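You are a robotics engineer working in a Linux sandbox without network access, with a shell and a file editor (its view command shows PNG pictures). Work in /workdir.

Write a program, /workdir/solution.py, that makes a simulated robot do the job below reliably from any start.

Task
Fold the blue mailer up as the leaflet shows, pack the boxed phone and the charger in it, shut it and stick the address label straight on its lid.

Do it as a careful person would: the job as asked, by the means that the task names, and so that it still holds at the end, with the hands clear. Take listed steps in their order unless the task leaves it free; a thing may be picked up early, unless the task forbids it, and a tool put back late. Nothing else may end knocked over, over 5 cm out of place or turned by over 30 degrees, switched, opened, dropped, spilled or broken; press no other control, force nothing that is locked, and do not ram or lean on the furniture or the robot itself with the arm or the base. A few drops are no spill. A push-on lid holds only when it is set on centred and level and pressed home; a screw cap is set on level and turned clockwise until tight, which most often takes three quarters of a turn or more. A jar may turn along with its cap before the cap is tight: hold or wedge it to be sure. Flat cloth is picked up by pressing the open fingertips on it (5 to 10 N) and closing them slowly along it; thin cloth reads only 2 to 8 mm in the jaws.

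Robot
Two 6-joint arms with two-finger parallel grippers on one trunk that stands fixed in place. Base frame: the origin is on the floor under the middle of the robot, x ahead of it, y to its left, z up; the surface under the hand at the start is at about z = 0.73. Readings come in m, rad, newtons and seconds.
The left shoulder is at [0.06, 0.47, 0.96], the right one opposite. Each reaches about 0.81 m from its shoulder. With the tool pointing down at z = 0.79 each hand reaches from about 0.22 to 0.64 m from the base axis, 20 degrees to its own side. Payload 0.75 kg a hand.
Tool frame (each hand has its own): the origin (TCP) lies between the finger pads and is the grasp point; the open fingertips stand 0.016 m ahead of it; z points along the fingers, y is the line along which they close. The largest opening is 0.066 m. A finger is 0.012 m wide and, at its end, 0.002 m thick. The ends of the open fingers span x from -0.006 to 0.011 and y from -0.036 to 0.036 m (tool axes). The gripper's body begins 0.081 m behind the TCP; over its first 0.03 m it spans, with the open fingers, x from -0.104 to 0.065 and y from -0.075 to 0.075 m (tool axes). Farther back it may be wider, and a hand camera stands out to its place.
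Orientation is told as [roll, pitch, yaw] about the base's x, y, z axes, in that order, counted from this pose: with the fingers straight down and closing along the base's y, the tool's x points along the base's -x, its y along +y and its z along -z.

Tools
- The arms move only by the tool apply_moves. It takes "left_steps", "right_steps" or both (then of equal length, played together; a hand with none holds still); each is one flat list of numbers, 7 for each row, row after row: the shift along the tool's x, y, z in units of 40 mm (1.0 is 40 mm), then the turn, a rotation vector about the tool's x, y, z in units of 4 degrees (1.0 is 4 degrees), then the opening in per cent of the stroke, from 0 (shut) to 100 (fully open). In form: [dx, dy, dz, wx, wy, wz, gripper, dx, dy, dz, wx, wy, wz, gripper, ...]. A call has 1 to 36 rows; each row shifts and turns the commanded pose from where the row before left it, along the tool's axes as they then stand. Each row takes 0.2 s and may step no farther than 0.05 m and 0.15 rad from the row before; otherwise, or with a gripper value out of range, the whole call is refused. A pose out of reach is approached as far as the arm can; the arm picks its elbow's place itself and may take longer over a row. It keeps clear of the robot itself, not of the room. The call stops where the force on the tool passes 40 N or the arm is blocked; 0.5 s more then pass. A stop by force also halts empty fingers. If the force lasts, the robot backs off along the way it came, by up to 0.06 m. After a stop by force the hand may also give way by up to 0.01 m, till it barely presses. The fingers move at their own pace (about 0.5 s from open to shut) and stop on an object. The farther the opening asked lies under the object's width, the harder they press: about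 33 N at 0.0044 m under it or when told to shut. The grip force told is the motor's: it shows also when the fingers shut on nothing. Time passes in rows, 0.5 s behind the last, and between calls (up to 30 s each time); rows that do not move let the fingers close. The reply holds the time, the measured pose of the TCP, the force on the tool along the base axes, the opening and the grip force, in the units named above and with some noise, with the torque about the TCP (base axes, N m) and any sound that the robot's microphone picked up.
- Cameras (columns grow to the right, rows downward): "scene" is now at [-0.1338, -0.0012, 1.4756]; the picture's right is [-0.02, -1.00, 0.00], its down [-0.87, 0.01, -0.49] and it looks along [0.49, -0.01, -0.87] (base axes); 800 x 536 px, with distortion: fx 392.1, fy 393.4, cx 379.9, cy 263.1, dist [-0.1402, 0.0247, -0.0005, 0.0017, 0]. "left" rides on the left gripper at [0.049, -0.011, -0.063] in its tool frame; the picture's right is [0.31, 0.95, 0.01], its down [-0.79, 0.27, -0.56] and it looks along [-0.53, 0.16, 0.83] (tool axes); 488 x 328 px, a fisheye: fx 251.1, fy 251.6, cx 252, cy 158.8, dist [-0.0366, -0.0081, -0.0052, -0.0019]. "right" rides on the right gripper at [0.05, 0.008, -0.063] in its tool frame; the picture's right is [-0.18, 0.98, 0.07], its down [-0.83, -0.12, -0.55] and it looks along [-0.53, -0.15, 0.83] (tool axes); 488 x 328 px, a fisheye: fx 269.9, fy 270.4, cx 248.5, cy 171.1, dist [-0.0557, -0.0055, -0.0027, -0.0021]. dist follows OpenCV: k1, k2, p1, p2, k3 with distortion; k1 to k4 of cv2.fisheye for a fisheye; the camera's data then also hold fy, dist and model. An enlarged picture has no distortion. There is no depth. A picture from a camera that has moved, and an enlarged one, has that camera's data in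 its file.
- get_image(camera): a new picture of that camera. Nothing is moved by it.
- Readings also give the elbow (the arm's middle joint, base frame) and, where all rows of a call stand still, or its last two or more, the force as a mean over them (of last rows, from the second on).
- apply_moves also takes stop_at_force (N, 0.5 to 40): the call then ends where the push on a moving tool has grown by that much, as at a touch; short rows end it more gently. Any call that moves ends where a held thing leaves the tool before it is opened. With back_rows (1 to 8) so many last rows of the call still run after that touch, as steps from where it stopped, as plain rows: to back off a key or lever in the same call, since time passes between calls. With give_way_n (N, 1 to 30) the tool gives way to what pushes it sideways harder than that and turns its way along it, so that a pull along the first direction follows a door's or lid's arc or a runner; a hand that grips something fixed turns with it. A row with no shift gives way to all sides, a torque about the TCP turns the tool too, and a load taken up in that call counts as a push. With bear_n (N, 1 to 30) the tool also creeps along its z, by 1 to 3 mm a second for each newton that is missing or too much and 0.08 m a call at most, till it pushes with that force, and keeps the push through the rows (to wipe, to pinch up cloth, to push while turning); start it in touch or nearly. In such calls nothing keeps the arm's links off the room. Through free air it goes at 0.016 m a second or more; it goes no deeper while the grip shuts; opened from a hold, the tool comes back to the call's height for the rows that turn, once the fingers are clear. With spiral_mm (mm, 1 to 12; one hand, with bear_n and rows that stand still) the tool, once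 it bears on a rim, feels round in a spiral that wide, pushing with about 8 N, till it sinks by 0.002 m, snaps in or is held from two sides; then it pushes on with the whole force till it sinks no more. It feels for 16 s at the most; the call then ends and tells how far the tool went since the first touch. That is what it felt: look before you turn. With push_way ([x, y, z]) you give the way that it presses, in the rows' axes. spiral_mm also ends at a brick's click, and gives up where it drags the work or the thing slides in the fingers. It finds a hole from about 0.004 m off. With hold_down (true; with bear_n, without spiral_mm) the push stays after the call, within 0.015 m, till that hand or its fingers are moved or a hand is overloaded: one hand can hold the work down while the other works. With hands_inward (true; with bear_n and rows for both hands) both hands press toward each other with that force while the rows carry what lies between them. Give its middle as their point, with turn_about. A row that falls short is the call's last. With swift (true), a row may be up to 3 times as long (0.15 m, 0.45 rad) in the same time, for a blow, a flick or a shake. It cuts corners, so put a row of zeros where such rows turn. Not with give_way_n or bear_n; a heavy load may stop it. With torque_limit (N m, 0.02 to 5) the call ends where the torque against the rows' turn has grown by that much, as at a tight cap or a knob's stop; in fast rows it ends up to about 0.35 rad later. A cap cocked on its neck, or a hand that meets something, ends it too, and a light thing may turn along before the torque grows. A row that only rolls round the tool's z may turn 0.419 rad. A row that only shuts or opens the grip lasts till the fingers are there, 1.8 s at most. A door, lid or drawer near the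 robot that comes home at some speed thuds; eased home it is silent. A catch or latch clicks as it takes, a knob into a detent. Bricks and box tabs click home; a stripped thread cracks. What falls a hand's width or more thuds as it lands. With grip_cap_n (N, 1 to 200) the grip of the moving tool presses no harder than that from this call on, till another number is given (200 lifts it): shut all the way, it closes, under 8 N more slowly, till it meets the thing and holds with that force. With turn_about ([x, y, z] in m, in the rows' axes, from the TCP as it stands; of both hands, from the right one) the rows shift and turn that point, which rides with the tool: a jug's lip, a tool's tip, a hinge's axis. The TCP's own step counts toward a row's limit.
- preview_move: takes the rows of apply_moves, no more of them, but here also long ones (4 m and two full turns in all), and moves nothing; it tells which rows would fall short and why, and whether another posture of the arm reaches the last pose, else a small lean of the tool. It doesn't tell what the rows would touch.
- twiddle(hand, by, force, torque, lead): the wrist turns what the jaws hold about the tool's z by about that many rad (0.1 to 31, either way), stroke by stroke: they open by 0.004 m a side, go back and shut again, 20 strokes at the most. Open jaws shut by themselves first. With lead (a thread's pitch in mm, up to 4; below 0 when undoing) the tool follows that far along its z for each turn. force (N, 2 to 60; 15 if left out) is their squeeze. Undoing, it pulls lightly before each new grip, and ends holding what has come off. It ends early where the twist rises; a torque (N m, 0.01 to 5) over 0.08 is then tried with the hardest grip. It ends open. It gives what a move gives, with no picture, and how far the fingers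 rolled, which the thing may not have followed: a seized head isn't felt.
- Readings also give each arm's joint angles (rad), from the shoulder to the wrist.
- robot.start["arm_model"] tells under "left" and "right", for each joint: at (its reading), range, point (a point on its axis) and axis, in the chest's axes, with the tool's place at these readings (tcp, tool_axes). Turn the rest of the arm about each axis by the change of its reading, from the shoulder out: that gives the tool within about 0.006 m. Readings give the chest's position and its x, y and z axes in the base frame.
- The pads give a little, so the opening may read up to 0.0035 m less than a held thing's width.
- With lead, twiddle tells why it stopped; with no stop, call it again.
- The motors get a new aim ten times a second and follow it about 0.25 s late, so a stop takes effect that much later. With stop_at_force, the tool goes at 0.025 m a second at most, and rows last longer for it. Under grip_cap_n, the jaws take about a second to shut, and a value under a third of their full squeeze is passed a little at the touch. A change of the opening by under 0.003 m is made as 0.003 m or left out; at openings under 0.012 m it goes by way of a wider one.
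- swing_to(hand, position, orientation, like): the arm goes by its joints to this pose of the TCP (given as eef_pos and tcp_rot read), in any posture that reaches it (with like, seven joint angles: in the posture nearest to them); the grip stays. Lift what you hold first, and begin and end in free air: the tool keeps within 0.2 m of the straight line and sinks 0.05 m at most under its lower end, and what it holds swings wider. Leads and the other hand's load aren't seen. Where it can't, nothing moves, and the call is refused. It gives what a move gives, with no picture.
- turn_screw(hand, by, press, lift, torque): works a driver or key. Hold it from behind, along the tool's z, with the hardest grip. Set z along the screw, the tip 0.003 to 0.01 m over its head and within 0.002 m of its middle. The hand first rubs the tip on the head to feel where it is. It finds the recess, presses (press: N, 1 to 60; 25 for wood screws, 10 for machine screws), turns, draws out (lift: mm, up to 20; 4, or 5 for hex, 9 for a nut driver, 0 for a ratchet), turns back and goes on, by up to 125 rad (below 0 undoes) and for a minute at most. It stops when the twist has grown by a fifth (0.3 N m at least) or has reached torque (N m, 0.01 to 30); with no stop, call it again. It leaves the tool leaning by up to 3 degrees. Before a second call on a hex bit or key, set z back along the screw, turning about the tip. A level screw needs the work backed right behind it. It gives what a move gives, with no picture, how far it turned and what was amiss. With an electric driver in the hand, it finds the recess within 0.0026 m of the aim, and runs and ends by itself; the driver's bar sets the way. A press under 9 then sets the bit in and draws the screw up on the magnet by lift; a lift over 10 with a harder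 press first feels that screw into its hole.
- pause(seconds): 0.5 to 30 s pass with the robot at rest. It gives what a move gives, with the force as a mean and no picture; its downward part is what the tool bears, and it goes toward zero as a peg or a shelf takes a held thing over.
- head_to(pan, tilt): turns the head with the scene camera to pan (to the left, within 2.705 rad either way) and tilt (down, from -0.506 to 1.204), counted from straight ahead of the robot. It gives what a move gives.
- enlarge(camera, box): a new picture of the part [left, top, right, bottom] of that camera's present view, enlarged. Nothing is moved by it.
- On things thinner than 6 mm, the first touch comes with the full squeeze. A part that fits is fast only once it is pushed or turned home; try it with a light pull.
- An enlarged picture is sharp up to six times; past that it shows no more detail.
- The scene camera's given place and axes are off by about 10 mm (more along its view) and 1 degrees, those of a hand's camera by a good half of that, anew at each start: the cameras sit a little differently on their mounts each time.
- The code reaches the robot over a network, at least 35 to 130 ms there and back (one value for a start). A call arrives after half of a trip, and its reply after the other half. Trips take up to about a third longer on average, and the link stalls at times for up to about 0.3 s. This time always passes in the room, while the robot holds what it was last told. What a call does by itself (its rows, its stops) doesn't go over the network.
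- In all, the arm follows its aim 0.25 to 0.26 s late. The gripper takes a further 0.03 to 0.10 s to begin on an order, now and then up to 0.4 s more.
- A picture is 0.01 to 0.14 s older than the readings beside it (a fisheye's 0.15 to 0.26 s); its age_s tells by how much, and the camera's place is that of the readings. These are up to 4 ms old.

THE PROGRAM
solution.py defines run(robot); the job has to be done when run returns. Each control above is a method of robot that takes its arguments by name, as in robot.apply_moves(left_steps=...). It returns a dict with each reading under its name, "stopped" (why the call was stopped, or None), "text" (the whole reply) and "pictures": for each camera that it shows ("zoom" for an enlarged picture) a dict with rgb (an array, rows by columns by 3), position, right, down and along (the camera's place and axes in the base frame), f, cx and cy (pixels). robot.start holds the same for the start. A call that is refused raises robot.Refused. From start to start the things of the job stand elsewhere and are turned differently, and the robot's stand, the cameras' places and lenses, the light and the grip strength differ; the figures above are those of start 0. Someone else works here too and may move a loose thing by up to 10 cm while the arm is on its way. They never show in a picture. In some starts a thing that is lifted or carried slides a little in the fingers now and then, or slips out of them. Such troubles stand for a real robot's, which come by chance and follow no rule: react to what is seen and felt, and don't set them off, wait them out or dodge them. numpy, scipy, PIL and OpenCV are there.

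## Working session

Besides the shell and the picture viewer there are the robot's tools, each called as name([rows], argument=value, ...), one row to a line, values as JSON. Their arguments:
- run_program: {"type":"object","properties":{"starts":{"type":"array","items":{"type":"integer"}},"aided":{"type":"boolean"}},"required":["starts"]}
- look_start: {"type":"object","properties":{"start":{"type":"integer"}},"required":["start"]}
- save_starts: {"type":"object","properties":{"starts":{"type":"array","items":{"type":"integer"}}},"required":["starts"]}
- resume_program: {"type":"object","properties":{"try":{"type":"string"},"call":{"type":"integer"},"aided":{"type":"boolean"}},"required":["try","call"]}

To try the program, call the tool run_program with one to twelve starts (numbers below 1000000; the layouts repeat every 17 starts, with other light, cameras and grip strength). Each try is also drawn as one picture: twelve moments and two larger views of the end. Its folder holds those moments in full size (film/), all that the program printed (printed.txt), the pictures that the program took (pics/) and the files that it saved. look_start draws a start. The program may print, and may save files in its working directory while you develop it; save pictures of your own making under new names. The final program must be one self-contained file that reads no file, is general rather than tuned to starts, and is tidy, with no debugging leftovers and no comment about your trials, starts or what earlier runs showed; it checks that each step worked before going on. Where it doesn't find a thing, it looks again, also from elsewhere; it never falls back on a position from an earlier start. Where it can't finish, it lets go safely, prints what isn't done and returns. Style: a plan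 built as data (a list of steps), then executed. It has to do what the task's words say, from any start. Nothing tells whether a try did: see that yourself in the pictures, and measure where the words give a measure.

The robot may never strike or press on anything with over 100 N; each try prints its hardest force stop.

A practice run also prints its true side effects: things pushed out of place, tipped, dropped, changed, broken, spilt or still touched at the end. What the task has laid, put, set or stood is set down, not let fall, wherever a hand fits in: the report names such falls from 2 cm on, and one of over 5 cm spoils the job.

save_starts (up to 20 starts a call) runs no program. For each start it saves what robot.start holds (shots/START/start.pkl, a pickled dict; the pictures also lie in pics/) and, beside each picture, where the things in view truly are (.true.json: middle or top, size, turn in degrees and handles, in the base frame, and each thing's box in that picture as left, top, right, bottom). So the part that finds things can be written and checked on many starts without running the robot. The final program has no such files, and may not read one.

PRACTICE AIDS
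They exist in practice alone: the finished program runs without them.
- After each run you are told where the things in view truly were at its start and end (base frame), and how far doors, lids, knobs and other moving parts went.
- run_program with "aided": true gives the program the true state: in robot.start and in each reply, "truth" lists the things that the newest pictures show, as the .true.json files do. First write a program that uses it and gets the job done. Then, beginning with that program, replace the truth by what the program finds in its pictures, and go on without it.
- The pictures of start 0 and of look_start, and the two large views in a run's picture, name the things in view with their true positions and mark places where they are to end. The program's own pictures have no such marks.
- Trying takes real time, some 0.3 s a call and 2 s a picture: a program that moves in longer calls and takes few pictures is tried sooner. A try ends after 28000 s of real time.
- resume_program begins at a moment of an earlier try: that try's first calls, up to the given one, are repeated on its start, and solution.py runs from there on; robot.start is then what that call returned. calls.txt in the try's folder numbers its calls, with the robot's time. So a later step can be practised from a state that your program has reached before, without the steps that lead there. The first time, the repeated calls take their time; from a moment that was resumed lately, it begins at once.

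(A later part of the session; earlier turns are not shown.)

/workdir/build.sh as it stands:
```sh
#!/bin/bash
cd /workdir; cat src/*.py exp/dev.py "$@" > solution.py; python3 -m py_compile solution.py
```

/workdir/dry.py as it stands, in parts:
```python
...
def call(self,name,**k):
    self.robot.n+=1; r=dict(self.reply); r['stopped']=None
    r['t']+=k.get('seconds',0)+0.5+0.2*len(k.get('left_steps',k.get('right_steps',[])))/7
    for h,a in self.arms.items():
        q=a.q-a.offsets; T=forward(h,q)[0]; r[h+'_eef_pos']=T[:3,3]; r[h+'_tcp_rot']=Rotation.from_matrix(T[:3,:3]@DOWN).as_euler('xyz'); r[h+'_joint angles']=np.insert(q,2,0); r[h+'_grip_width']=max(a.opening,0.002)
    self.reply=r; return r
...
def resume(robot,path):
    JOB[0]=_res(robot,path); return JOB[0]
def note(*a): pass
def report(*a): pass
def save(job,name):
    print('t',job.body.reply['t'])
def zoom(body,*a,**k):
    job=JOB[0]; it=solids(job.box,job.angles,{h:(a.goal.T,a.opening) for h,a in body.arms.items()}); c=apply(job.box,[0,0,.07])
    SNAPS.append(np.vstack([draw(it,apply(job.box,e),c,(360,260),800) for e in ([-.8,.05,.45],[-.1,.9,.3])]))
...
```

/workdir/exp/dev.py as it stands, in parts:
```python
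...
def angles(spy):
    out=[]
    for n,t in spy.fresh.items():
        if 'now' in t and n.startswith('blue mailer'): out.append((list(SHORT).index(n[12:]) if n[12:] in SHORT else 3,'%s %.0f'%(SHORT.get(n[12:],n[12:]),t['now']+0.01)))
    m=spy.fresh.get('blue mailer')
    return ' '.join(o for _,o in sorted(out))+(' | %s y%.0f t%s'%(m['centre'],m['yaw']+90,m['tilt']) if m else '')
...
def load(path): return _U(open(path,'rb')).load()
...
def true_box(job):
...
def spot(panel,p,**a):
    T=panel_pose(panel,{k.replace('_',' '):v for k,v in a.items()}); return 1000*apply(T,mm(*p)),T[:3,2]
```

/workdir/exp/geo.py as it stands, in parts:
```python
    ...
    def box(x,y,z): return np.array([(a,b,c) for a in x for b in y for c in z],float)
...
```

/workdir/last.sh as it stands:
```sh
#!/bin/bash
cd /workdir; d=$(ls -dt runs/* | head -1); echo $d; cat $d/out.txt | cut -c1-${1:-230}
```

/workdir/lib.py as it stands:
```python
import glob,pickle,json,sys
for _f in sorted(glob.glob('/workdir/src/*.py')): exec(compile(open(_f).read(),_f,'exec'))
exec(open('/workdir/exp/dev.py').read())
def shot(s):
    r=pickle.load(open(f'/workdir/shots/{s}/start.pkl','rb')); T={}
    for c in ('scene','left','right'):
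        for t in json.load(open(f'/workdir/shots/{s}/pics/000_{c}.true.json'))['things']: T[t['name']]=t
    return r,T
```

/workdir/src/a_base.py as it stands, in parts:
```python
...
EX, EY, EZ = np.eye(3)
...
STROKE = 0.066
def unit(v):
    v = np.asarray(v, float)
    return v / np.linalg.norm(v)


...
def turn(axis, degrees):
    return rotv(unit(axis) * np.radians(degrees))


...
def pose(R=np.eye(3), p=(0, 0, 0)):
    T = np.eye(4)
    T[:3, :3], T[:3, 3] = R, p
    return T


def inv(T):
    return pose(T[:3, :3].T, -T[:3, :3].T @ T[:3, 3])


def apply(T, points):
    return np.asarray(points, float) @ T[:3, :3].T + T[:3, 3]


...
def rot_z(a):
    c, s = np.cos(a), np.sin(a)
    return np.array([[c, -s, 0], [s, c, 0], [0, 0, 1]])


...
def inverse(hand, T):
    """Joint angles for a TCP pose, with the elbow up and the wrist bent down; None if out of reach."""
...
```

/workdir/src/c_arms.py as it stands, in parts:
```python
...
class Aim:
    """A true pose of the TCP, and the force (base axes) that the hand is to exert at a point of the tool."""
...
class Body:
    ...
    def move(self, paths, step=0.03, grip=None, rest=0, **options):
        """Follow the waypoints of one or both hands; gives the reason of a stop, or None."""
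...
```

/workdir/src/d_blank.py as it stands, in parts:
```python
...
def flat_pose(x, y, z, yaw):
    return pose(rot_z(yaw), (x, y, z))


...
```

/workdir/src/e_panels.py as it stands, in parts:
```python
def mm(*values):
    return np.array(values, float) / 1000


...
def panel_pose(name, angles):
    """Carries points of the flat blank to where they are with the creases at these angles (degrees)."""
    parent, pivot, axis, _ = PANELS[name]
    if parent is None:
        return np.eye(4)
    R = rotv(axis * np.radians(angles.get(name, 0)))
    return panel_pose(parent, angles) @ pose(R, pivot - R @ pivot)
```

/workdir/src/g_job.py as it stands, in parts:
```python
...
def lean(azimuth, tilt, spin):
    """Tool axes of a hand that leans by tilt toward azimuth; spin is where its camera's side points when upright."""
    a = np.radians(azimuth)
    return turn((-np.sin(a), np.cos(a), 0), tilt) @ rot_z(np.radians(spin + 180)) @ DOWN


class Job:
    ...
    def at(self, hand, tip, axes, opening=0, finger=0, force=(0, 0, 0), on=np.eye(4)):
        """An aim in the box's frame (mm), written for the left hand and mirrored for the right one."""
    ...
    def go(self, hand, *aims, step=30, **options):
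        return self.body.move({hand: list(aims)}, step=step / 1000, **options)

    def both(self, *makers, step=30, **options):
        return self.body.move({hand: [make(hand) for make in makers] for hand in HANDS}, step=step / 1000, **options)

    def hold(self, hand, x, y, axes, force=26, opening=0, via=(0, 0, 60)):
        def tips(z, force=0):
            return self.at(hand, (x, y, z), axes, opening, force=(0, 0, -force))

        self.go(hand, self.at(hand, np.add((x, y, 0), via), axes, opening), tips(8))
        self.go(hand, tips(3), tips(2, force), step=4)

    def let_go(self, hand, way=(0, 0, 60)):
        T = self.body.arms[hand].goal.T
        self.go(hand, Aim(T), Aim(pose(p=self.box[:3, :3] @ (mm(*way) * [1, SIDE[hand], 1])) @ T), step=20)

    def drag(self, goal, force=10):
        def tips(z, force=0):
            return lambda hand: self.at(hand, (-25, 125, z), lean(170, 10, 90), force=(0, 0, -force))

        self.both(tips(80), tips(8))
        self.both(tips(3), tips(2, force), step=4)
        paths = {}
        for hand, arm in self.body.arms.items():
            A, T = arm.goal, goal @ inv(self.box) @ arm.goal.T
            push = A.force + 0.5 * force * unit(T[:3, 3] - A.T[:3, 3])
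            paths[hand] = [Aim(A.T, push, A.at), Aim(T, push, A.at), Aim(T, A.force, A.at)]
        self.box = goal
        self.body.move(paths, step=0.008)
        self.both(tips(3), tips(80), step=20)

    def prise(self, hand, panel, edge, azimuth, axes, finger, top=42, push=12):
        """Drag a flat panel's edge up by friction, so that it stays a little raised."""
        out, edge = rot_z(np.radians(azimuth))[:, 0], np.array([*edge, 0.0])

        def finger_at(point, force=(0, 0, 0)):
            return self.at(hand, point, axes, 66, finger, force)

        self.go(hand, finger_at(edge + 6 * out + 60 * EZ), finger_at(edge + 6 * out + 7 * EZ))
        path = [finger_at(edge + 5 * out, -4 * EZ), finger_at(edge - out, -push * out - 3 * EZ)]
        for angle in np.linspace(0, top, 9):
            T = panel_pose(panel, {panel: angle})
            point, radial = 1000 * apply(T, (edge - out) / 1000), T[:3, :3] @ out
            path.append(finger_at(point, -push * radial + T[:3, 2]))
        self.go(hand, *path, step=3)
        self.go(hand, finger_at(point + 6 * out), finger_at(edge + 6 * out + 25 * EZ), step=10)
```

```bash
cd /workdir && cat > exp/e16.py <<'EOF'
def solo(job,h,edge,az,side,spin,N,top=36,cap=12,press=22):
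    out=rot_z(np.radians(az))[:,0]; ax=np.cross(out,EZ); pivot=np.array([*edge,3.0])-63*out
    R0=turn(ax,-4)@lean(az+90,side,spin); f=-np.sign(R0[:,1]@out)
    def W(a,z=0,F=0,g=66):
        A=job.at(h,pivot+z*EZ,turn(ax,a)@R0,66 if g else 63,f,(0,0,-F)); A.opening=g/1000; return A
    job.go(h,W(0,60),W(0,6)); job.go(h,W(0,0),W(0,-1,press),step=4); note(job,h,'down',*N)
    job.go(h,W(0,-1,press,0),grip={h:0},grip_cap_n=cap,rest=5); note(job,h,'shut',*N)
    for a in np.linspace(0,top,5)[1:]:
        job.go(h,W(a,-1,press-4,0),step=5); note(job,h,a,*N)
    zoom(job.body,job.box)
    job.go(h,W(top,-1,press-4,66),grip={h:0.066},rest=2,grip_cap_n=200); job.go(h,W(top,0,0),W(0,50)); note(job,h,'free',*N); true_box(job)
def main(robot):
    job=resume(robot,'022_start8/ck_fwd.pkl'); body=job.body
    h='left'; o='right'; job.touch=['front','inner','top','outer']
    solo(job,o,(-25,215),90,0,180,('Row','Rwt','Riw'))
    solo(job,h,(-110,75),180,-25,270,('FW','BW'))
EOF
python3 dry.py exp/e16.py; ./build.sh exp/e16.py; python3 -c "
exec(open('lib.py').read())
for p in ('020_start8/ck_up.pkl','022_start8/ck_fwd.pkl'): print(load('runs/'+p)[3]['blue mailer back wall']['now'])"
```

```text
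  solo:9 r body -3(rd405/right wing)
  solo:9 r body -20(rd405/right wing)
  solo:9 r body -14(rd405/right wing)
  solo:11 r body -14(rd405/right wing)
  solo:11 r body -17(rd405/right wing)
  solo:6 l  q5 0.27
  solo:6 l  q5 0.26
  solo:7 l  q5 0.26
  solo:9 l  q5 0.33
  solo:9 l body 9(lrail/left wing)
  solo:9 l body -1(lrail/left wing)
  solo:11 l body -1(lrail/left wing)
  solo:11 l body -1(lrail/left wing)
84.6
84.6
```

```bash
cd /workdir && sed -i "s/solo(job,o,(-25,215),90,0,180/solo(job,o,(-35,215),90,8,180/; s/('FW','BW'))/('FW','BW'),top=30)/" exp/e16.py && python3 dry.py exp/e16.py; ./build.sh exp/e16.py
```

```text
  solo:9 r body -2(rd405/right wing)
  solo:9 r body -3(rd405/right wing)
  solo:9 r body -4(rd405/right wing)
  solo:11 r body -4(rd405/right wing)
  solo:11 r body -4(rd405/right wing)
  solo:6 l  q5 0.27
  solo:6 l  q5 0.26
  solo:7 l  q5 0.26
  solo:9 l  q5 0.34
  solo:9 l body 6(lrail/left wing)
  solo:11 l body 7(lrail/left wing)
  solo:11 l body 7(lrail/left wing)
```

resume_program(try="022_start8", call=82, aided=true)

```text
start 8: the program ran to its end; ended at 182 s after 20 calls; force stops 1, the hardest at 48 N; side effects: none; picture: runs/024_start8/film.png
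truly, at the start (base frame, m): blue mailer middle [0.338, 0.002, 0.728], turned -83.0 degrees; boxed phone middle [0.522, 0.42, 0.735], turned -39.0 degrees; blue mailer inside top [0.342, 0.002, 0.73], turned -83.0 degrees; charger middle [0.52, 0.267, 0.736], turned -76.0 degrees; address label middle [0.505, -0.302, 0.802], turned -90.0 degrees; blue mailer left inner wall middle [0.315, 0.188, 0.728], turned to -0.0 degrees (shut 90.0, open 0.0); blue mailer left wall top middle [0.319, 0.156, 0.728], turned to -0.0 degrees (shut 90.0, open 0.0); blue mailer left outer wall middle [0.323, 0.124, 0.728], turned to -0.0 degrees (shut 90.0, open 0.0); blue mailer left back ear middle [0.403, 0.123, 0.728], turned to 0.0 degrees (shut 90.0, open 0.0); blue mailer left lid wing middle [0.484, 0.124, 0.728], turned to 0.0 degrees (shut 90.0, open 0.0); blue mailer left front ear middle [0.245, 0.103, 0.728], turned to -0.0 degrees (shut 90.0, open 0.0); blue mailer back wall middle [0.418, 0.012, 0.728], turned to -0.0 degrees (shut 90.0, open 0.0); blue mailer right front ear middle [0.273, -0.12, 0.728], turned to -0.0 degrees (shut 90.0, open 0.0); blue mailer front wall middle [0.258, -0.008, 0.728], turned to 0.0 degrees (shut 90.0, open 0.0); blue mailer right outer wall middle [0.353, -0.12, 0.728], turned to -0.0 degrees (shut 90.0, open 0.0); blue mailer lid middle [0.497, 0.021, 0.728], turned to -0.0 degrees (shut 90.0, open 0.0)
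truly, at the end (base frame, m): blue mailer middle [0.391, -0.004, 0.728], turned -89.0 degrees; boxed phone middle [0.522, 0.42, 0.735], turned -39.0 degrees; blue mailer inside top [0.395, -0.004, 0.73], turned -89.0 degrees; charger middle [0.52, 0.267, 0.736], turned -76.0 degrees; address label middle [0.505, -0.302, 0.802], turned -90.0 degrees; blue mailer left front ear middle [0.308, 0.106, 0.729], turned to 0.8 degrees (shut 90.0, open 0.0); blue mailer right inner wall middle [0.395, -0.192, 0.735], turned to 12.5 degrees (shut 90.0, open 0.0); blue mailer right wall top middle [0.395, -0.16, 0.728], turned to -0.0 degrees (shut 90.0, open 0.0); blue mailer right outer wall middle [0.394, -0.127, 0.728], turned to 0.0 degrees (shut 90.0, open 0.0); blue mailer right front ear middle [0.314, -0.119, 0.729], turned to 0.4 degrees (shut 90.0, open 0.0); blue mailer front wall middle [0.31, -0.006, 0.728], turned to 0.0 degrees (shut 90.0, open 0.0); blue mailer left outer wall middle [0.388, 0.119, 0.728], turned to 0.0 degrees (shut 90.0, open 0.0); blue mailer left wall top middle [0.387, 0.151, 0.728], turned to 0.3 degrees (shut 90.0, open 0.0); blue mailer right back ear middle [0.452, -0.115, 0.756], turned to -1.4 degrees (shut 90.0, open 0.0); blue mailer right lid wing middle [0.461, -0.106, 0.836], turned to 0.1 degrees (shut 90.0, open 0.0); blue mailer left inner wall middle [0.386, 0.183, 0.729], turned to -0.0 degrees (shut 90.0, open 0.0)
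truly, parts that move: blue mailer left inner wall turns from 90 (shut) to 0 (open) degrees: -0 at the start, -0 to -0 on the way, -0 at the end; blue mailer left wall top turns from 90 (shut) to 0 (open) degrees: -0 at the start, -0 to 0.3 on the way, 0.3 at the end; blue mailer left outer wall turns from 90 (shut) to 0 (open) degrees: -0 at the start, -0 to 0.1 on the way, 0 at the end; blue mailer left back ear turns from 90 (shut) to 0 (open) degrees: 0 at the start, -1.4 to 0 on the way, -1.4 at the end; blue mailer left lid wing turns from 90 (shut) to 0 (open) degrees: 0 at the start, -5.6 to 0 on the way, -5.6 at the end; blue mailer left front ear turns from 90 (shut) to 0 (open) degrees: -0 at the start, -0 to 0.8 on the way, 0.8 at the end; blue mailer back wall turns from 90 (shut) to 0 (open) degrees: -0 at the start, -0 to -0 on the way, -0 at the end; blue mailer right front ear turns from 90 (shut) to 0 (open) degrees: -0 at the start, -0 to 0.4 on the way, 0.4 at the end
```

```bash
cd /workdir && ./last.sh 460
```

```text
runs/024_start8
#84 down [ -35 -153    4] e[-0.3 -0.7  1.7] F[ 1  3 26] q5 0.4 g64.1 0/0/0 [0.381, -0.001, 0.728] y1 t0
#85 shut [ -34 -160    2] e[ 0.7 -7.7  0.4] F[ -2 -10  32] q5 0.5 g52.2 0/-0/0 [0.381, -0.003, 0.728] y1 t0
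#86 9.0 [ -35 -159    2] e[ 0.2 -6.8  0.4] F[-3 -9 23] q5 0.6 g51.8 -0/-1/9 [0.382, -0.003, 0.728] y1 t0
#87 18.0 [ -35 -159    2] e[ 0.3 -6.5 -0.1] F[-3 -9 24] q5 0.9 g51.8 -0/0/17 [0.382, -0.003, 0.728] y1 t0
#88 27.0 [ -35 -158    2] e[ 0.  -6.3 -0.5] F[-4 -9 23] q5 1.1 g51.8 -0/0/26 [0.382, -0.003, 0.728] y1 t0
#89 36.0 [ -35 -158    1] e[-0.2 -6.  -1. ] F[ -5 -10  24] q5 1.3 g51.8 -0/0/36 [0.382, -0.003, 0.728] y1 t0
#92 free [ -36 -152   52] e[-0.9  0.3 -1.1] F[ 3  3 -2] q5 0.6 g65.9 0/0/13 [0.383, 0.002, 0.728] y1 t0
#94 down [-48  79   4] e[-1.2  4.2  2.4] F[ 4  9 29] q5 0.3 g65.2 1/? [0.383, 0.002, 0.728] y1 t0
   STOP 95 stopped in row 2 (left hand): the force on the tool passed its limit at 48 N (the readings are from after the stop); the commanded pose is now the measured one
#95 shut [-83  80   2] e[0. 0. 0.] F[-2  4  9] q5 0.3 g62.6 1/? [0.383, 0.002, 0.728] y1 t0
#96 7.5 [-43  78   3] e[3.6 3.3 0.9] F[ 2  3 12] q5 0.4 g33.1 0/? [0.381, 0.002, 0.728] y1 t0
#97 15.0 [-45  80  -2] e[ 1.6  5.2 -3.9] F[1 2 5] q5 0.6 g0.0 0/? [0.37, 0.005, 0.728] y4 t0
#98 22.5 [-49  82  -6] e[-2.2  6.6 -7.7] F[-2  3  6] q5 0.8 g0.0 0/? [0.367, 0.007, 0.728] y4 t0
#99 30.0 [-52  83  -9] e[ -4.8   8.1 -11.1] F[-2  3  2] q5 0.9 g0.0 0/? [0.367, 0.007, 0.728] y4 t0
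#102 free [-45  71  60] e[ 1.8 -3.5  7.1] F[ 4 -4 -3] q5 0.4 g65.5 0/? [0.391, -0.004, 0.728] y1 t0
```

```bash
cd /workdir && cat > exp/e16.py <<'EOF'
def solo(job,h,edge,az,side,spin,N,top=36,cap=14,press=14):
    out=rot_z(np.radians(az))[:,0]; ax=np.cross(out,EZ); pivot=np.array([*edge,3.0])-62.5*out
    R0=turn(ax,-3)@lean(az+90,side,spin); f=-np.sign(R0[:,1]@out)
    def W(a,z=0,F=0,g=66):
        A=job.at(h,pivot+z*EZ,turn(ax,a)@R0,66 if g else 60,f,(0,0,-F)); A.opening=g/1000; return A
    job.go(h,W(0,60),W(0,6)); job.go(h,W(0,0),W(0,-1,press),step=4); note(job,h,'down',*N)
    job.go(h,W(0,-1,press,0),grip={h:0},grip_cap_n=7,rest=6); note(job,h,'shut',*N); print(job.body.reply[h+'_grip_force'])
    for a in np.linspace(0,top,5):
        job.go(h,W(a,-1,press,0),step=5,grip_cap_n=cap); note(job,h,a,*N); print(job.body.reply[h+'_grip_force'])
    zoom(job.body,job.box)
    job.go(h,W(top,-1,press-4,66),grip={h:0.066},rest=2,grip_cap_n=200); job.go(h,W(top,0,0),W(0,50)); note(job,h,'free',*N); true_box(job)
def main(robot):
    job=resume(robot,'022_start8/ck_fwd.pkl'); body=job.body
    h='left'; o='right'; job.touch=['front','inner','top','outer']
    solo(job,h,(-110,75),180,-22,270,('FW','BW'),top=30)
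    job.go(h,job.at(h,(-40,180,80),lean(0,0,180)))
    solo(job,h,(-35,215),90,8,180,('Low','Lwt','Liw'))
EOF
./build.sh exp/e16.py
```

```text
(no output)
```

resume_program(try="022_start8", call=82, aided=true)

```text
start 8: the program ran to its end; ended at 183 s after 23 calls; force stops 1, the hardest at 40 N; side effects: none; picture: runs/025_start8/film.png
truly, at the start (base frame, m): blue mailer middle [0.338, 0.002, 0.728], turned -83.0 degrees; boxed phone middle [0.522, 0.42, 0.735], turned -39.0 degrees; blue mailer inside top [0.342, 0.002, 0.73], turned -83.0 degrees; charger middle [0.52, 0.267, 0.736], turned -76.0 degrees; address label middle [0.505, -0.302, 0.802], turned -90.0 degrees; blue mailer left inner wall middle [0.315, 0.188, 0.728], turned to -0.0 degrees (shut 90.0, open 0.0); blue mailer left wall top middle [0.319, 0.156, 0.728], turned to -0.0 degrees (shut 90.0, open 0.0); blue mailer left outer wall middle [0.323, 0.124, 0.728], turned to -0.0 degrees (shut 90.0, open 0.0); blue mailer left back ear middle [0.403, 0.123, 0.728], turned to 0.0 degrees (shut 90.0, open 0.0); blue mailer left lid wing middle [0.484, 0.124, 0.728], turned to 0.0 degrees (shut 90.0, open 0.0); blue mailer left front ear middle [0.245, 0.103, 0.728], turned to -0.0 degrees (shut 90.0, open 0.0); blue mailer back wall middle [0.418, 0.012, 0.728], turned to -0.0 degrees (shut 90.0, open 0.0); blue mailer right front ear middle [0.273, -0.12, 0.728], turned to -0.0 degrees (shut 90.0, open 0.0); blue mailer front wall middle [0.258, -0.008, 0.728], turned to 0.0 degrees (shut 90.0, open 0.0); blue mailer right outer wall middle [0.353, -0.12, 0.728], turned to -0.0 degrees (shut 90.0, open 0.0); blue mailer lid middle [0.497, 0.021, 0.728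], turned to -0.0 degrees (shut 90.0, open 0.0)
truly, at the end (base frame, m): blue mailer middle [0.383, -0.008, 0.728], turned -90.0 degrees; boxed phone middle [0.522, 0.42, 0.735], turned -39.0 degrees; blue mailer inside top [0.387, -0.008, 0.73], turned -90.0 degrees; charger middle [0.52, 0.267, 0.736], turned -76.0 degrees; address label middle [0.505, -0.302, 0.802], turned -90.0 degrees; blue mailer left inner wall middle [0.383, 0.179, 0.733], turned to 9.6 degrees (shut 90.0, open 0.0); blue mailer left wall top middle [0.383, 0.148, 0.728], turned to -0.0 degrees (shut 90.0, open 0.0); blue mailer left outer wall middle [0.383, 0.115, 0.728], turned to -0.0 degrees (shut 90.0, open 0.0); blue mailer left front ear middle [0.304, 0.104, 0.733], turned to 0.8 degrees (shut 90.0, open 0.0); blue mailer left back ear middle [0.44, 0.104, 0.756], turned to -1.4 degrees (shut 90.0, open 0.0); blue mailer right front ear middle [0.304, -0.121, 0.733], turned to 0.4 degrees (shut 90.0, open 0.0); blue mailer right inner wall middle [0.384, -0.196, 0.729], turned to -0.0 degrees (shut 90.0, open 0.0); blue mailer right wall top middle [0.384, -0.164, 0.728], turned to 0.2 degrees (shut 90.0, open 0.0); blue mailer left lid wing middle [0.448, 0.095, 0.837], turned to -5.6 degrees (shut 90.0, open 0.0); blue mailer right lid wing middle [0.447, -0.111, 0.837], turned to 0.1 degrees (shut 90.0, open 0.0); blue mailer right outer wall middle [0.384, -0.131, 0.728], turned to 0.0 degrees (shut 90.0, open 0.0)
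truly, parts that move: blue mailer left inner wall turns from 90 (shut) to 0 (open) degrees: -0 at the start, -0 to 31.7 on the way, 9.6 at the end; blue mailer left wall top turns from 90 (shut) to 0 (open) degrees: -0 at the start, -0 to 4 on the way, -0 at the end; blue mailer left outer wall turns from 90 (shut) to 0 (open) degrees: -0 at the start, -0.1 to -0 on the way, -0 at the end; blue mailer left back ear turns from 90 (shut) to 0 (open) degrees: 0 at the start, -1.4 to 0 on the way, -1.4 at the end; blue mailer left lid wing turns from 90 (shut) to 0 (open) degrees: 0 at the start, -5.6 to 0 on the way, -5.6 at the end; blue mailer left front ear turns from 90 (shut) to 0 (open) degrees: -0 at the start, -0 to 0.8 on the way, 0.8 at the end; blue mailer back wall turns from 90 (shut) to 0 (open) degrees: -0 at the start, -0 to -0 on the way, -0 at the end; blue mailer right front ear turns from 90 (shut) to 0 (open) degrees: -0 at the start, -0 to 0.4 on the way, 0.4 at the end
```

```bash
cd /workdir && ./last.sh 460
```

```text
runs/025_start8
#84 down [-48  77   3] e[-0.2  2.1  1.4] F[ 2  2 27] q5 0.3 g65.9 1/? [0.381, -0.001, 0.728] y1 t0
#85 shut [-50  77   3] e[-2.1  2.   1.3] F[-7  6 18] q5 0.3 g60.5 1/? [0.38, 0.0, 0.728] y1 t0
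8.3
#86 0.0 [-50  77   3] e[-2.   2.   1.3] F[-6  6 20] q5 0.3 g60.5 1/? [0.38, -0.001, 0.728] y1 t0
12.9
#87 7.5 [-49  77   4] e[-1.9  1.8  1.6] F[-6  6 19] q5 0.5 g60.1 8/? [0.38, -0.001, 0.728] y1 t0
12.0
#88 15.0 [-49  77   4] e[-1.8  1.5  1.6] F[-7  6 21] q5 0.7 g59.4 16/? [0.38, -0.001, 0.728] y1 t0
11.6
#89 22.5 [-51  76   3] e[-3.2  1.   1.5] F[-8  7 20] q5 0.8 g55.8 23/? [0.38, -0.001, 0.728] y1 t0
12.7
#90 30.0 [-51  76   4] e[-3.3  0.6  1.8] F[-7  5 19] q5 1.0 g55.4 30/? [0.381, -0.001, 0.728] y1 t0
11.5
   STOP 92 stopped in row 2 (left hand): the force on the tool passed its limit at 40 N (the readings are from after the stop); the commanded pose is now the measured one
#93 free [-44  71  61] e[ 3.2 -4.1  8.4] F[ 3 -4 -2] q5 0.4 g65.5 9/? [0.383, -0.001, 0.728] y1 t0
#96 down [-36 152   4] e[-0.6 -0.2  2.1] F[-1 -2  9] q5 0.5 g65.5 0/0/0 [0.383, -0.001, 0.728] y1 t0
#97 shut [-36 156   3] e[-0.6  3.9  1.3] F[-5  6 14] q5 0.5 g59.0 0/0/0 [0.383, 0.0, 0.728] y1 t0
5.3
#98 0.0 [-36 156   3] e[-0.6  3.9  1.3] F[-5  7 14] q5 0.5 g58.7 0/0/0 [0.384, 0.0, 0.728] y1 t0
12.4
#99 9.0 [-34 157   3] e[0.7 4.6 1.4] F[-1  7  9] q5 0.7 g52.2 0/0/9 [0.383, -0.003, 0.728] y1 t0
9.9
#100 18.0 [-34 156   4] e[1.1 3.7 1.9] F[-4  9 12] q5 0.9 g51.8 -0/3/15 [0.383, -0.003, 0.728] y1 t0
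12.1
#101 27.0 [-34 155   4] e[1.2 2.7 2. ] F[-4  8 12] q5 1.1 g51.8 -0/4/23 [0.383, -0.004, 0.728] y1 t0
12.0
#102 36.0 [-33 154   4] e[1.8 1.8 2.1] F[-4  9 12] q5 1.3 g51.1 -0/4/32 [0.383, -0.005, 0.728] y0 t0
11.9
#105 free [-33 150  62] e[ 1.9 -2.7  9.3] F[ 3 -4 -2] q5 0.6 g65.9 0/0/10 [0.383, -0.008, 0.728] y0 t0
```

```bash
cd /workdir
python3 - <<'EOF'
s=open('src/g_job.py').read()
i=s.index('    def drag(')
s=s[:i]+'''    def drag(self, goal, force=10):
        def tips(z, force=0):
            return lambda hand: self.at(hand, (0, 125, z), lean(90, 5, 90), force=(0, 0, -force))

        self.both(tips(80), tips(8))
        self.both(tips(3), tips(2, force), step=4)
        paths = {}
        for hand, arm in self.body.arms.items():
            A, T = arm.goal, goal @ inv(self.box) @ arm.goal.T
            push = A.force + 0.5 * force * unit(T[:3, 3] - A.T[:3, 3])
            paths[hand] = [Aim(A.T, push, A.at), Aim(T, push, A.at), Aim(T, A.force, A.at)]
        self.box = goal
        self.body.move(paths, step=0.008)
        self.both(tips(3), tips(80), step=20)

    def prise(self, hand, edge, azimuth, sway, spin, top, gap=5):
        """Pin the card behind a crease with one finger, and tip the panel's edge up with the other."""
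        out = rot_z(np.radians(azimuth))[:, 0]
        crease, pin = np.cross(out, EZ), np.array([*edge, 0.0]) - (66 - gap) * out
        axes = turn(crease, -3) @ lean(azimuth + 90, sway, spin)

        def jaws(angle, z, force=0, span=66, shut=False):
            aim = self.at(hand, pin + z * EZ, turn(crease, angle) @ axes, span, -np.sign(axes[:, 1] @ out), (0, 0, -force))
            aim.opening *= not shut
            return aim

        span = 63 - gap
        self.go(hand, jaws(0, 60), jaws(0, 9))
        self.go(hand, jaws(0, 3), jaws(0, 2, 14), step=4)
        self.go(hand, jaws(0, 2, 14, span, True), grip={hand: 0}, grip_cap_n=7, rest=5)
        self.go(hand, jaws(0, 2, 14, span, True), jaws(top, 2, 14, span, True), step=5, grip_cap_n=13)
        note(self, hand, 'prised', *self.watch)
        span = 1000 * self.body.reply[hand + "_grip_width"]
        self.go(hand, jaws(top, 3, 0, span, True), step=5)
        self.go(hand, jaws(top, 10), jaws(top, 20), grip={hand: STROKE}, step=10, grip_cap_n=200)
        self.go(hand, jaws(0, 70))

    def on_wing(self, hand, wing, back=0, lid=0, opening=0, off=0):
        return self.at(hand, (176, 110 + off, 1.5), lean(90, 90, 0), opening,
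                       on=panel_pose("left wing", {"left wing": wing, "back": back, "lid": lid}))
'''
open('src/g_job.py','w').write(s)
EOF
cat > exp/e17.py <<'EOF'
def see(job): zoom(job.body,job.box); true_box(job)
def main(robot):
    job=resume(robot,'018_start8/ck_cal.pkl'); body=job.body
    h='left'; o='right'; job.watch=N=('Lwg','LID','BW'); job.touch=['wing','lid','outer']
    job.go(h,job.at(h,(120,140,100),lean(180,15,0)))
    job.prise(h,(170,131.8),90,28,0,35); note(job,h,'free',*N); see(job)
    job.hold(o,-10,55,lean(90,15,250),20)
    R=lean(90,50,0); x=176
    job.go(h,job.at(h,(x,150,60),R,36,-1),job.at(h,(x,142,9),R,36,-1)); job.go(h,job.at(h,(x,136,3),R,36,-1),job.at(h,(x,120,3),R,36,-1),step=8); note(job,h,'under',*N)
    job.go(h,job.at(h,(x,104,16),R,30,-1),job.on_wing(h,40),step=6,rest=3); note(job,h,'pinch',*N)
    job.go(h,*[job.on_wing(h,w,a,6) for a,w in ((15,40),(30,35),(45,20),(60,10),(75,0))],step=12); note(job,h,75,*N)
    job.let_go(o,(-20,30,60)); job.go(o,job.at(o,(-20,230,120),lean(0,0,150)))
    job.go(h,*[job.on_wing(h,w,a,l) for a,w,l in ((90,-10,6),(102,-10,6),(85,0,0),(70,5,0),(55,12,0))],step=15); note(job,h,55,*N)
    job.angles.update(back=51,lid=0)
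    job.go(h,job.on_wing(h,12,55,0,40),job.on_wing(h,12,55,0,40,45)); job.go(h,job.at(h,(30,200,110),lean(0,0,90)))
    see(job); report(body,job.box,'half')
    job.drag(flat_pose(0.375,0,job.box[2,3],0))
    job.both(lambda h:job.at(h,(-20,170,110),lean(80,15,90)),lambda h:job.at(h,(-30,170,110),lean(80,15,260))); see(job); report(body,job.box,'dragged'); save(job,'fwd')
    job.watch=N=('FW','BW'); job.touch=['front']; y=40
    job.prise(h,(-110,y),180,-10,270,40,3.5); note(job,h,'free',*N); true_box(job); save(job,'fp')
    job.hold(o,20,15,lean(90,30,270),22,40); note(job,o,'hold',*N)
    def R(a): return turn(EY,-3)@lean(90,np.interp(a,[30,100],[10,25]),270)
    job.go(h,job.at(h,(-113,y,30),R(0),66,1));job.go(h,job.at(h,(-113,y,3),R(0),66,1),step=10); note(job,h,'bite',*N)
    for a,g in ((20,66),(35,66),(50,55),(65,45),(80,35),(95,30),(110,30),(125,30),(138,30),(143,30)):
        job.angles['front']=a
        if a<90: p,n=spot('front',(-110,y,0),front=a); p=p-15*EZ; F=6*n+[4*n[2],0,-2*n[0]*n[2]]
        else: p,n=spot('front',(-95,y,0),front=a); F=8*n
        job.go(h,job.at(h,p,R(a),g,1,F),step=6); note(job,h,a,*N)
    zoom(body,job.box)
    body.call('pause',seconds=14)
    job.angles['front']=85
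    job.go(h,*[job.at(h,spot('front',(-95,y,0),front=a)[0],R(a),30,1) for a in (125,105,85,70)],step=10)
    job.let_go(h); note(job,h,'free',*N); see(job); save(job,'fw')
EOF
python3 dry.py exp/e17.py; ./build.sh exp/e17.py
```

```text
TROUBLE the left hand can't reach [488. 101. 751.] [ 0.9  1.2  0.7 -0.7  1.5 -2.1] [('main', 6), ('prise', 77)]
```

```bash
cd /workdir && python3 -c "
exec(open('lib.py').read())
for x0,y0,yaw in ((.338,0,7),(.32,0,0),(.32,0,10),(.30,0,0),(.30,0.03,5),(.31,-0.04,0),(.31,-0.04,10),(.31,0.05,-15)):
  B=flat_pose(x0,y0,0.722,np.radians(yaw)); o=[]
  for sway in (15,25,35,45):
    best=None
    for t in range(0,50):
        R=turn(EX,t)@lean(180,sway,0); q=inverse('left',B@pose(R,mm(160,72,3)-R@mm(2,29,16)))
        if q is None or q[1]>1.15 or q[2]<0.6: break
        best=t
    o.append(best)
  print(x0,y0,yaw,o)
"
```

```text
0.338 0 7 [23, 29, 34, 38]
0.32 0 0 [23, 30, 36, 41]
0.32 0 10 [28, 33, 37, 41]
0.3 0 0 [27, 33, 39, 44]
0.3 0.03 5 [36, 42, 47, 49]
0.31 -0.04 0 [15, 21, 26, 30]
0.31 -0.04 10 [20, 25, 28, 31]
0.31 0.05 -15 [32, 42, 49, 49]
```

```bash
cd /workdir && sed -i 's/(0, 125, z), lean(90, 5, 90)/(20, 125, z), lean(90, 5, 90)/' src/g_job.py && python3 - <<'EOF'
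s=open('exp/e17.py').read()
s=s.replace("""    job.go(h,job.at(h,(120,140,100),lean(180,15,0)))
    job.prise(h,(170,131.8),90,28,0,35)""","""    job.drag(flat_pose(0.315,0.01,job.box[2,3],0.05)); job.go(o,job.at(o,(0,170,100),lean(90,10,200))); true_box(job)
    job.go(h,job.at(h,(120,140,100),lean(180,15,0)))
    job.prise(h,(166,131.8),90,30,0,28)""").replace("R=lean(90,50,0)","R=lean(90,45,0)")
open('exp/e17.py','w').write(s)
EOF
python3 dry.py exp/e17.py; ./build.sh exp/e17.py
```

```text
t 125.60000000000001
  prise:77 l body 5(lrail/left back ear)
t 139.69999999999996
  hold:37 r body 8(rrail/right wing)
  hold:38 r body 6(rrail/right wing)
t 174.19999999999996
```

```bash
cd /workdir && sed -i 's/job.hold(o,20,15,/job.hold(o,15,15,/; s/270,40,3.5/270,37,3.5/' exp/e17.py && ./build.sh exp/e17.py
```

```text
(no output)
```

resume_program(try="018_start8", call=30, aided=true)

```text
start 8: the program ran to its end; ended at 178 s after 59 calls; force stops 0; side effects: post box is still touched; picture: runs/026_start8/film.png
truly, at the start (base frame, m): blue mailer middle [0.338, 0.002, 0.728], turned -83.0 degrees; boxed phone middle [0.522, 0.42, 0.735], turned -39.0 degrees; blue mailer inside top [0.342, 0.002, 0.73], turned -83.0 degrees; charger middle [0.52, 0.267, 0.736], turned -76.0 degrees; address label middle [0.505, -0.302, 0.802], turned -90.0 degrees; blue mailer left inner wall middle [0.315, 0.188, 0.728], turned to -0.0 degrees (shut 90.0, open 0.0); blue mailer left wall top middle [0.319, 0.156, 0.728], turned to -0.0 degrees (shut 90.0, open 0.0); blue mailer left outer wall middle [0.323, 0.124, 0.728], turned to -0.0 degrees (shut 90.0, open 0.0); blue mailer left back ear middle [0.403, 0.123, 0.728], turned to 0.0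 degrees (shut 90.0, open 0.0); blue mailer left lid wing middle [0.484, 0.124, 0.728], turned to 0.0 degrees (shut 90.0, open 0.0); blue mailer left front ear middle [0.245, 0.103, 0.728], turned to -0.0 degrees (shut 90.0, open 0.0); blue mailer back wall middle [0.418, 0.012, 0.728], turned to -0.0 degrees (shut 90.0, open 0.0); blue mailer right front ear middle [0.273, -0.12, 0.728], turned to -0.0 degrees (shut 90.0, open 0.0); blue mailer front wall middle [0.258, -0.008, 0.728], turned to 0.0 degrees (shut 90.0, open 0.0); blue mailer right outer wall middle [0.353, -0.12, 0.728], turned to -0.0 degrees (shut 90.0, open 0.0); blue mailer lid middle [0.497, 0.021, 0.728], turned to -0.0 degrees (shut 90.0, open 0.0)
truly, at the end (base frame, m): blue mailer middle [0.377, -0.002, 0.728], turned -92.0 degrees; boxed phone middle [0.522, 0.42, 0.735], turned -39.0 degrees; blue mailer inside top [0.381, -0.003, 0.73], turned -92.0 degrees; charger middle [0.52, 0.267, 0.736], turned -76.0 degrees; address label middle [0.505, -0.302, 0.802], turned -90.0 degrees; blue mailer back wall middle [0.453, -0.005, 0.746], turned to 35.9 degrees (shut 90.0, open 0.0); blue mailer front wall middle [0.315, 0.0, 0.755], turned to 67.3 degrees (shut 90.0, open 0.0); blue mailer right outer wall middle [0.372, -0.125, 0.728], turned to 0.2 degrees (shut 90.0, open 0.0); blue mailer right back ear middle [0.447, -0.118, 0.745], turned to 0.0 degrees (shut 90.0, open 0.0); blue mailer left front ear middle [0.32, 0.112, 0.754], turned to 1.1 degrees (shut 90.0, open 0.0); blue mailer right front ear middle [0.311, -0.112, 0.754], turned to 0.2 degrees (shut 90.0, open 0.0); blue mailer right wall top middle [0.371, -0.158, 0.729], turned to 0.2 degrees (shut 90.0, open 0.0);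 blue mailer lid middle [0.517, -0.008, 0.792], turned to 0.0 degrees (shut 90.0, open 0.0); blue mailer left back ear middle [0.456, 0.107, 0.745], turned to 0.1 degrees (shut 90.0, open 0.0); blue mailer left outer wall middle [0.382, 0.12, 0.728], turned to 0.1 degrees (shut 90.0, open 0.0); blue mailer right lid wing middle [0.513, -0.112, 0.792], turned to 0.0 degrees (shut 90.0, open 0.0)
truly, parts that move: blue mailer left inner wall turns from 90 (shut) to 0 (open) degrees: -0 at the start, -0 to -0 on the way, -0 at the end; blue mailer left wall top turns from 90 (shut) to 0 (open) degrees: -0 at the start, -0 to 0.3 on the way, 0.2 at the end; blue mailer left outer wall turns from 90 (shut) to 0 (open) degrees: -0 at the start, -0 to 0.8 on the way, 0.1 at the end; blue mailer left back ear turns from 90 (shut) to 0 (open) degrees: 0 at the start, 0 to 0.1 on the way, 0.1 at the end; blue mailer left lid wing turns from 90 (shut) to 0 (open) degrees: 0 at the start, -1.7 to 39.1 on the way, 2.5 at the end; blue mailer left front ear turns from 90 (shut) to 0 (open) degrees: -0 at the start, -0 to 1.2 on the way, 1.1 at the end; blue mailer back wall turns from 90 (shut) to 0 (open) degrees: -0 at the start, -0 to 69.5 on the way, 35.9 at the end; blue mailer right front ear turns from 90 (shut) to 0 (open) degrees: -0 at the start, -0 to 0.2 on the way, 0.2 at the end
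```

```bash
cd /workdir && ./last.sh 300
```

```text
runs/026_start8
#40 prised [168  75   4] e[1.7 4.3 2.1] F[-8 11 21] q5 1.2 g52.6 31/0/0 [0.323, 0.01, 0.728] y5 t0
#43 free [167  72  70] e[ 0.5  0.9 -0.2] F[ 3 -5 -3] q5 0.6 g65.9 10/0/0 [0.322, 0.007, 0.728] y4 t0
#49 under [175 123   2] e[-0.7  3.2 -0.8] F[-4  3  3] q5 0.7 g35.6 10/0/0 [0.322, 0.007, 0.728] y4 t0
#50 pinch [176 101  21] e[-0.2 -2.   1.6] F[ 2 -3  2] q5 0.8 g1.8 39/0/2 [0.321, 0.008, 0.728] y5 t0
#51 75 [ 78 109 122] e[ 1.  -0.6 -1.2] F[-1 -3  2] q5 1.4 g1.8 -1/11/70 [0.319, 0.008, 0.728] y6 t0
#54 55 [118 112 105] e[-0.6  2.4 -1.9] F[-1  0 -3] q5 1.3 g1.8 10/3/51 [0.318, 0.011, 0.729] y6 t0
#57 half  L tip[ 57.6 188.9 110.1] e[0.6 1.5 0.1] F[-3  4  0] R tip[ -35.5 -230.4  120.2] e[-0.3  1.8  0.2] F[ 3  2 -2] Lfe 1 Lbe 0 Low 1 Lwt 0 Liw 0 Lwg 3 Rfe 0 Rbe 0 Row 0 Rwt 0 Riw 0 | [0.314, 0.012, 0.728] y10 t0
#63 dragged  L tip[-17.7 171.8 111.3] e[-0.1  0.1  1.8] F[ 3 -3 -2] R tip[ -29.9 -170.7  110.2] e[0.5 1.2 0.7] F[ 3  2 -1] Lfe 1 Lbe 0 Low 0 Lwt 0 Liw 0 Lwg 3 Rfe 0 Rbe 0 Row 0 Rwt 0 Riw 0 | [0.369, 0.001, 0.728] y2 t0
CHECKPOINT fwd call 63 t 128.0
#67 prised [-51  41   3] e[-3.6  0.8  0.8] F[-8  7 18] q5 1.3 g55.4 37/36 [0.368, 0.001, 0.728] y2 t0
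#70 free [-48  40  70] e[-0.2  0.3  0.3] F[ 2 -6 -3] q5 0.8 g65.9 13/36 [0.372, 0.001, 0.728] y2 t0
CHECKPOINT fp call 70 t 142.0
#72 hold [ 16 -15   3] e[ 1.5 -0.3  0.6] F[ 4  2 24] q5 0.5 g38.9 13/36 [0.372, 0.001, 0.728] y2 t0
#74 bite [-112   43    1] e[ 1.1  3.2 -1.5] F[-2  3  1] q5 0.6 g65.9 13/36 [0.372, 0.0, 0.728] y2 t0
#75 20 [-106   40    9] e[ 1.2 -0.4  4.1] F[-9  6 -2] q5 0.6 g65.9 19/36 [0.372, 0.0, 0.728] y2 t0
#76 35 [-98  39  25] e[ 2.2 -1.3  6.2] F[-6 -2 -3] q5 0.7 g65.9 36/36 [0.372, 0.0, 0.728] y2 t0
#77 50 [-83  38  38] e[ 6.9 -2.2  7.7] F[-2 -7 -3] q5 0.6 g55.1 55/36 [0.373, 0.0, 0.728] y2 t0
#78 65 [-70  40  43] e[ 7.7 -0.4  3.6] F[ 0 -7 -5] q5 0.5 g45.4 70/36 [0.373, 0.0, 0.728] y2 t0
#79 80 [-57  42  46] e[6.2 1.6 2.2] F[ 0 -7 -4] q5 0.5 g35.3 83/36 [0.373, 0.0, 0.728] y2 t0
#80 95 [-41  42  48] e[8.3 2.2 2.6] F[-3 -2  4] q5 0.5 g30.2 102/36 [0.373, 0.0, 0.728] y2 t0
#81 110 [-34  42  46] e[4.4 2.3 2.9] F[-12   9   9] q5 0.5 g31.0 110/36 [0.373, 0.0, 0.728] y2 t0
#82 125 [-28  40  43] e[ 0.  -0.1  5.1] F[-15   9  15] q5 0.5 g31.3 113/36 [0.376, -0.001, 0.728] y-1 t0
#83 138 [-26  37  40] e[-5.6 -2.6  8. ] F[-18  11  21] q5 0.5 g31.7 114/36 [0.377, -0.002, 0.728] y-2 t0
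#84 143 [-26  37  39] e[-8.3 -3.2  9.9] F[-17   9  21] q5 0.5 g31.7 114/36 [0.377, -0.002, 0.728] y-2 t0
#88 free [-53  43 101] e[-0.4  1.1 -0.7] F[ 0 -1 -3] q5 0.7 g29.5 67/36 [0.377, -0.002, 0.728] y-2 t0
CHECKPOINT fw call 89 t 178.2
```

```bash
cd /workdir && cat >> exp/dev.py <<'EOF'
def see(job): zoom(job.body,job.box); true_box(job)
EOF
cat > exp/e18.py <<'EOF'
def main(robot):
    job=resume(robot,'026_start8/ck_fp.pkl'); body=job.body; job.angles.update(back=36,front=13)
    h='left'; o='right'; N=('FW','BW'); y=42
    job.hold(o,32,12,lean(90,30,270),22,28); note(job,o,'hold',*N)
    def R(a): return turn(EY,-3)@lean(90,np.interp(a,[30,100],[10,25]),270)
    job.go(h,job.at(h,(-113,y,30),R(0),66,1));job.go(h,job.at(h,(-113,y,3),R(0),66,1),step=10); note(job,h,'bite',*N)
    def A(a):
        g=np.interp(a,[35,95],[66,30])
        if a<90: p,n=spot('front',(-110,y,0),front=a); p=p-15*EZ; F=6*n+[3*n[2],0,-2*n[0]*n[2]]
        else: p,n=spot('front',(-95,y,0),front=a); F=8*n
        return job.at(h,p,R(a),g,1,F)
    job.go(h,*[A(a) for a in (20,35,50,65,80,95,110)],step=6); note(job,h,110,*N)
    for a in (125,135,142,148):
        job.angles['front']=a; job.go(h,A(a),step=6); note(job,h,a,*N,'Lfe')
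    zoom(body,job.box)
    body.call('pause',seconds=14)
    job.angles['front']=85
    job.go(h,*[job.at(h,spot('front',(-95,y,0),front=a)[0],R(a),30,1) for a in (125,105,85,75)],step=10)
    job.let_go(h,(0,30,60)); note(job,h,'free',*N); job.let_go(o,(0,20,70)); job.hold(o,-10,55,lean(90,15,250),20,via=(0,0,75)); see(job); save(job,'fw')
    N=('Lwg','LID','BW','FW'); job.touch=['wing']
    job.go(h,job.at(h,(40,190,120),lean(0,0,180)),job.at(h,(100,190,120),lean(60,20,0)),job.on_wing(h,22,36,0,44,50))
    def W(g): return job.at(h,1000*apply(panel_pose('left wing',{'back':36,'left wing':8}),mm(176,110,1.5)),panel_pose('left wing',{'back':36,'left wing':25})[:3,:3]@lean(90,90,0),g)
    job.go(h,W(44),step=15); job.go(h,job.on_wing(h,25,36),rest=3,step=3); note(job,h,'pinch',*N)
    job.go(h,*[job.on_wing(h,w,a,6) for a,w in ((45,20),(60,10),(75,0),(88,0))],step=12); note(job,h,88,*N); job.angles['back']=88
    job.let_go(o,(-10,30,80)); job.go(o,job.at(o,(-20,230,120),lean(0,0,150)))
    for a,w in ((100,-5),(115,-10),(130,-15),(142,-18),(147,-18)):
        job.angles['back']=min(a,141); job.angles['left wing']=w
        job.go(h,job.on_wing(h,w,a,8),step=10); note(job,h,a,*N)
    zoom(body,job.box); body.call('pause',seconds=25); job.angles['back']=85
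    job.go(h,*[job.on_wing(h,w,a,l) for a,w,l in ((135,-15,4),(120,-10,3),(105,-5,2),(87,0,1))],step=15); note(job,h,a,*N)
    job.go(h,job.on_wing(h,0,87,1,40),job.on_wing(h,0,87,1,40,50)); job.go(h,job.at(h,(30,220,110),lean(60,20,0)))
    see(job); report(body,job.box,'up'); note(job,h,'up',*N); save(job,'up')
    body.call('pause',seconds=30); see(job); note(job,h,'later',*N)
EOF
python3 dry.py exp/e18.py; ./build.sh exp/e18.py
```

```text
  hold:38 r fing 1(rfinger+1/back)
  let_go:42 r fing 1(rfinger+1/back) body 12(rrail/right front ear)
t 181.49999999999997
  main:21 l  q6 2.81
  let_go:42 r body -14(rrail/right wing)
  main:25 r body 9(rrail/flap)
  main:28 l body 12(ld405/left inner)
  main:28 l body 12(lrail/left inner)
  main:30 l body 11(ld405/left inner)
  main:31 l  q6 2.88
t 261.7
```

```bash
cd /workdir && sed -i "s/job.hold(o,-10,55,lean(90,15,250),20,via=(0,0,75))/job.hold(o,-22,55,lean(90,15,250),20,via=(0,0,75))/; s/(75,0),(88,0)/(75,0),(83,0)/; s/job.angles\['back'\]=88/job.angles['back']=83/" exp/e18.py; python3 dry.py exp/e18.py | grep -v "body 1[12]"; ./build.sh exp/e18.py
```

```text
  hold:38 r fing 1(rfinger+1/back)
t 181.49999999999997
  main:21 l  q6 2.81
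  let_go:42 r body 0(rrail/right wing)
  main:31 l  q6 2.88
t 261.49999999999994
```

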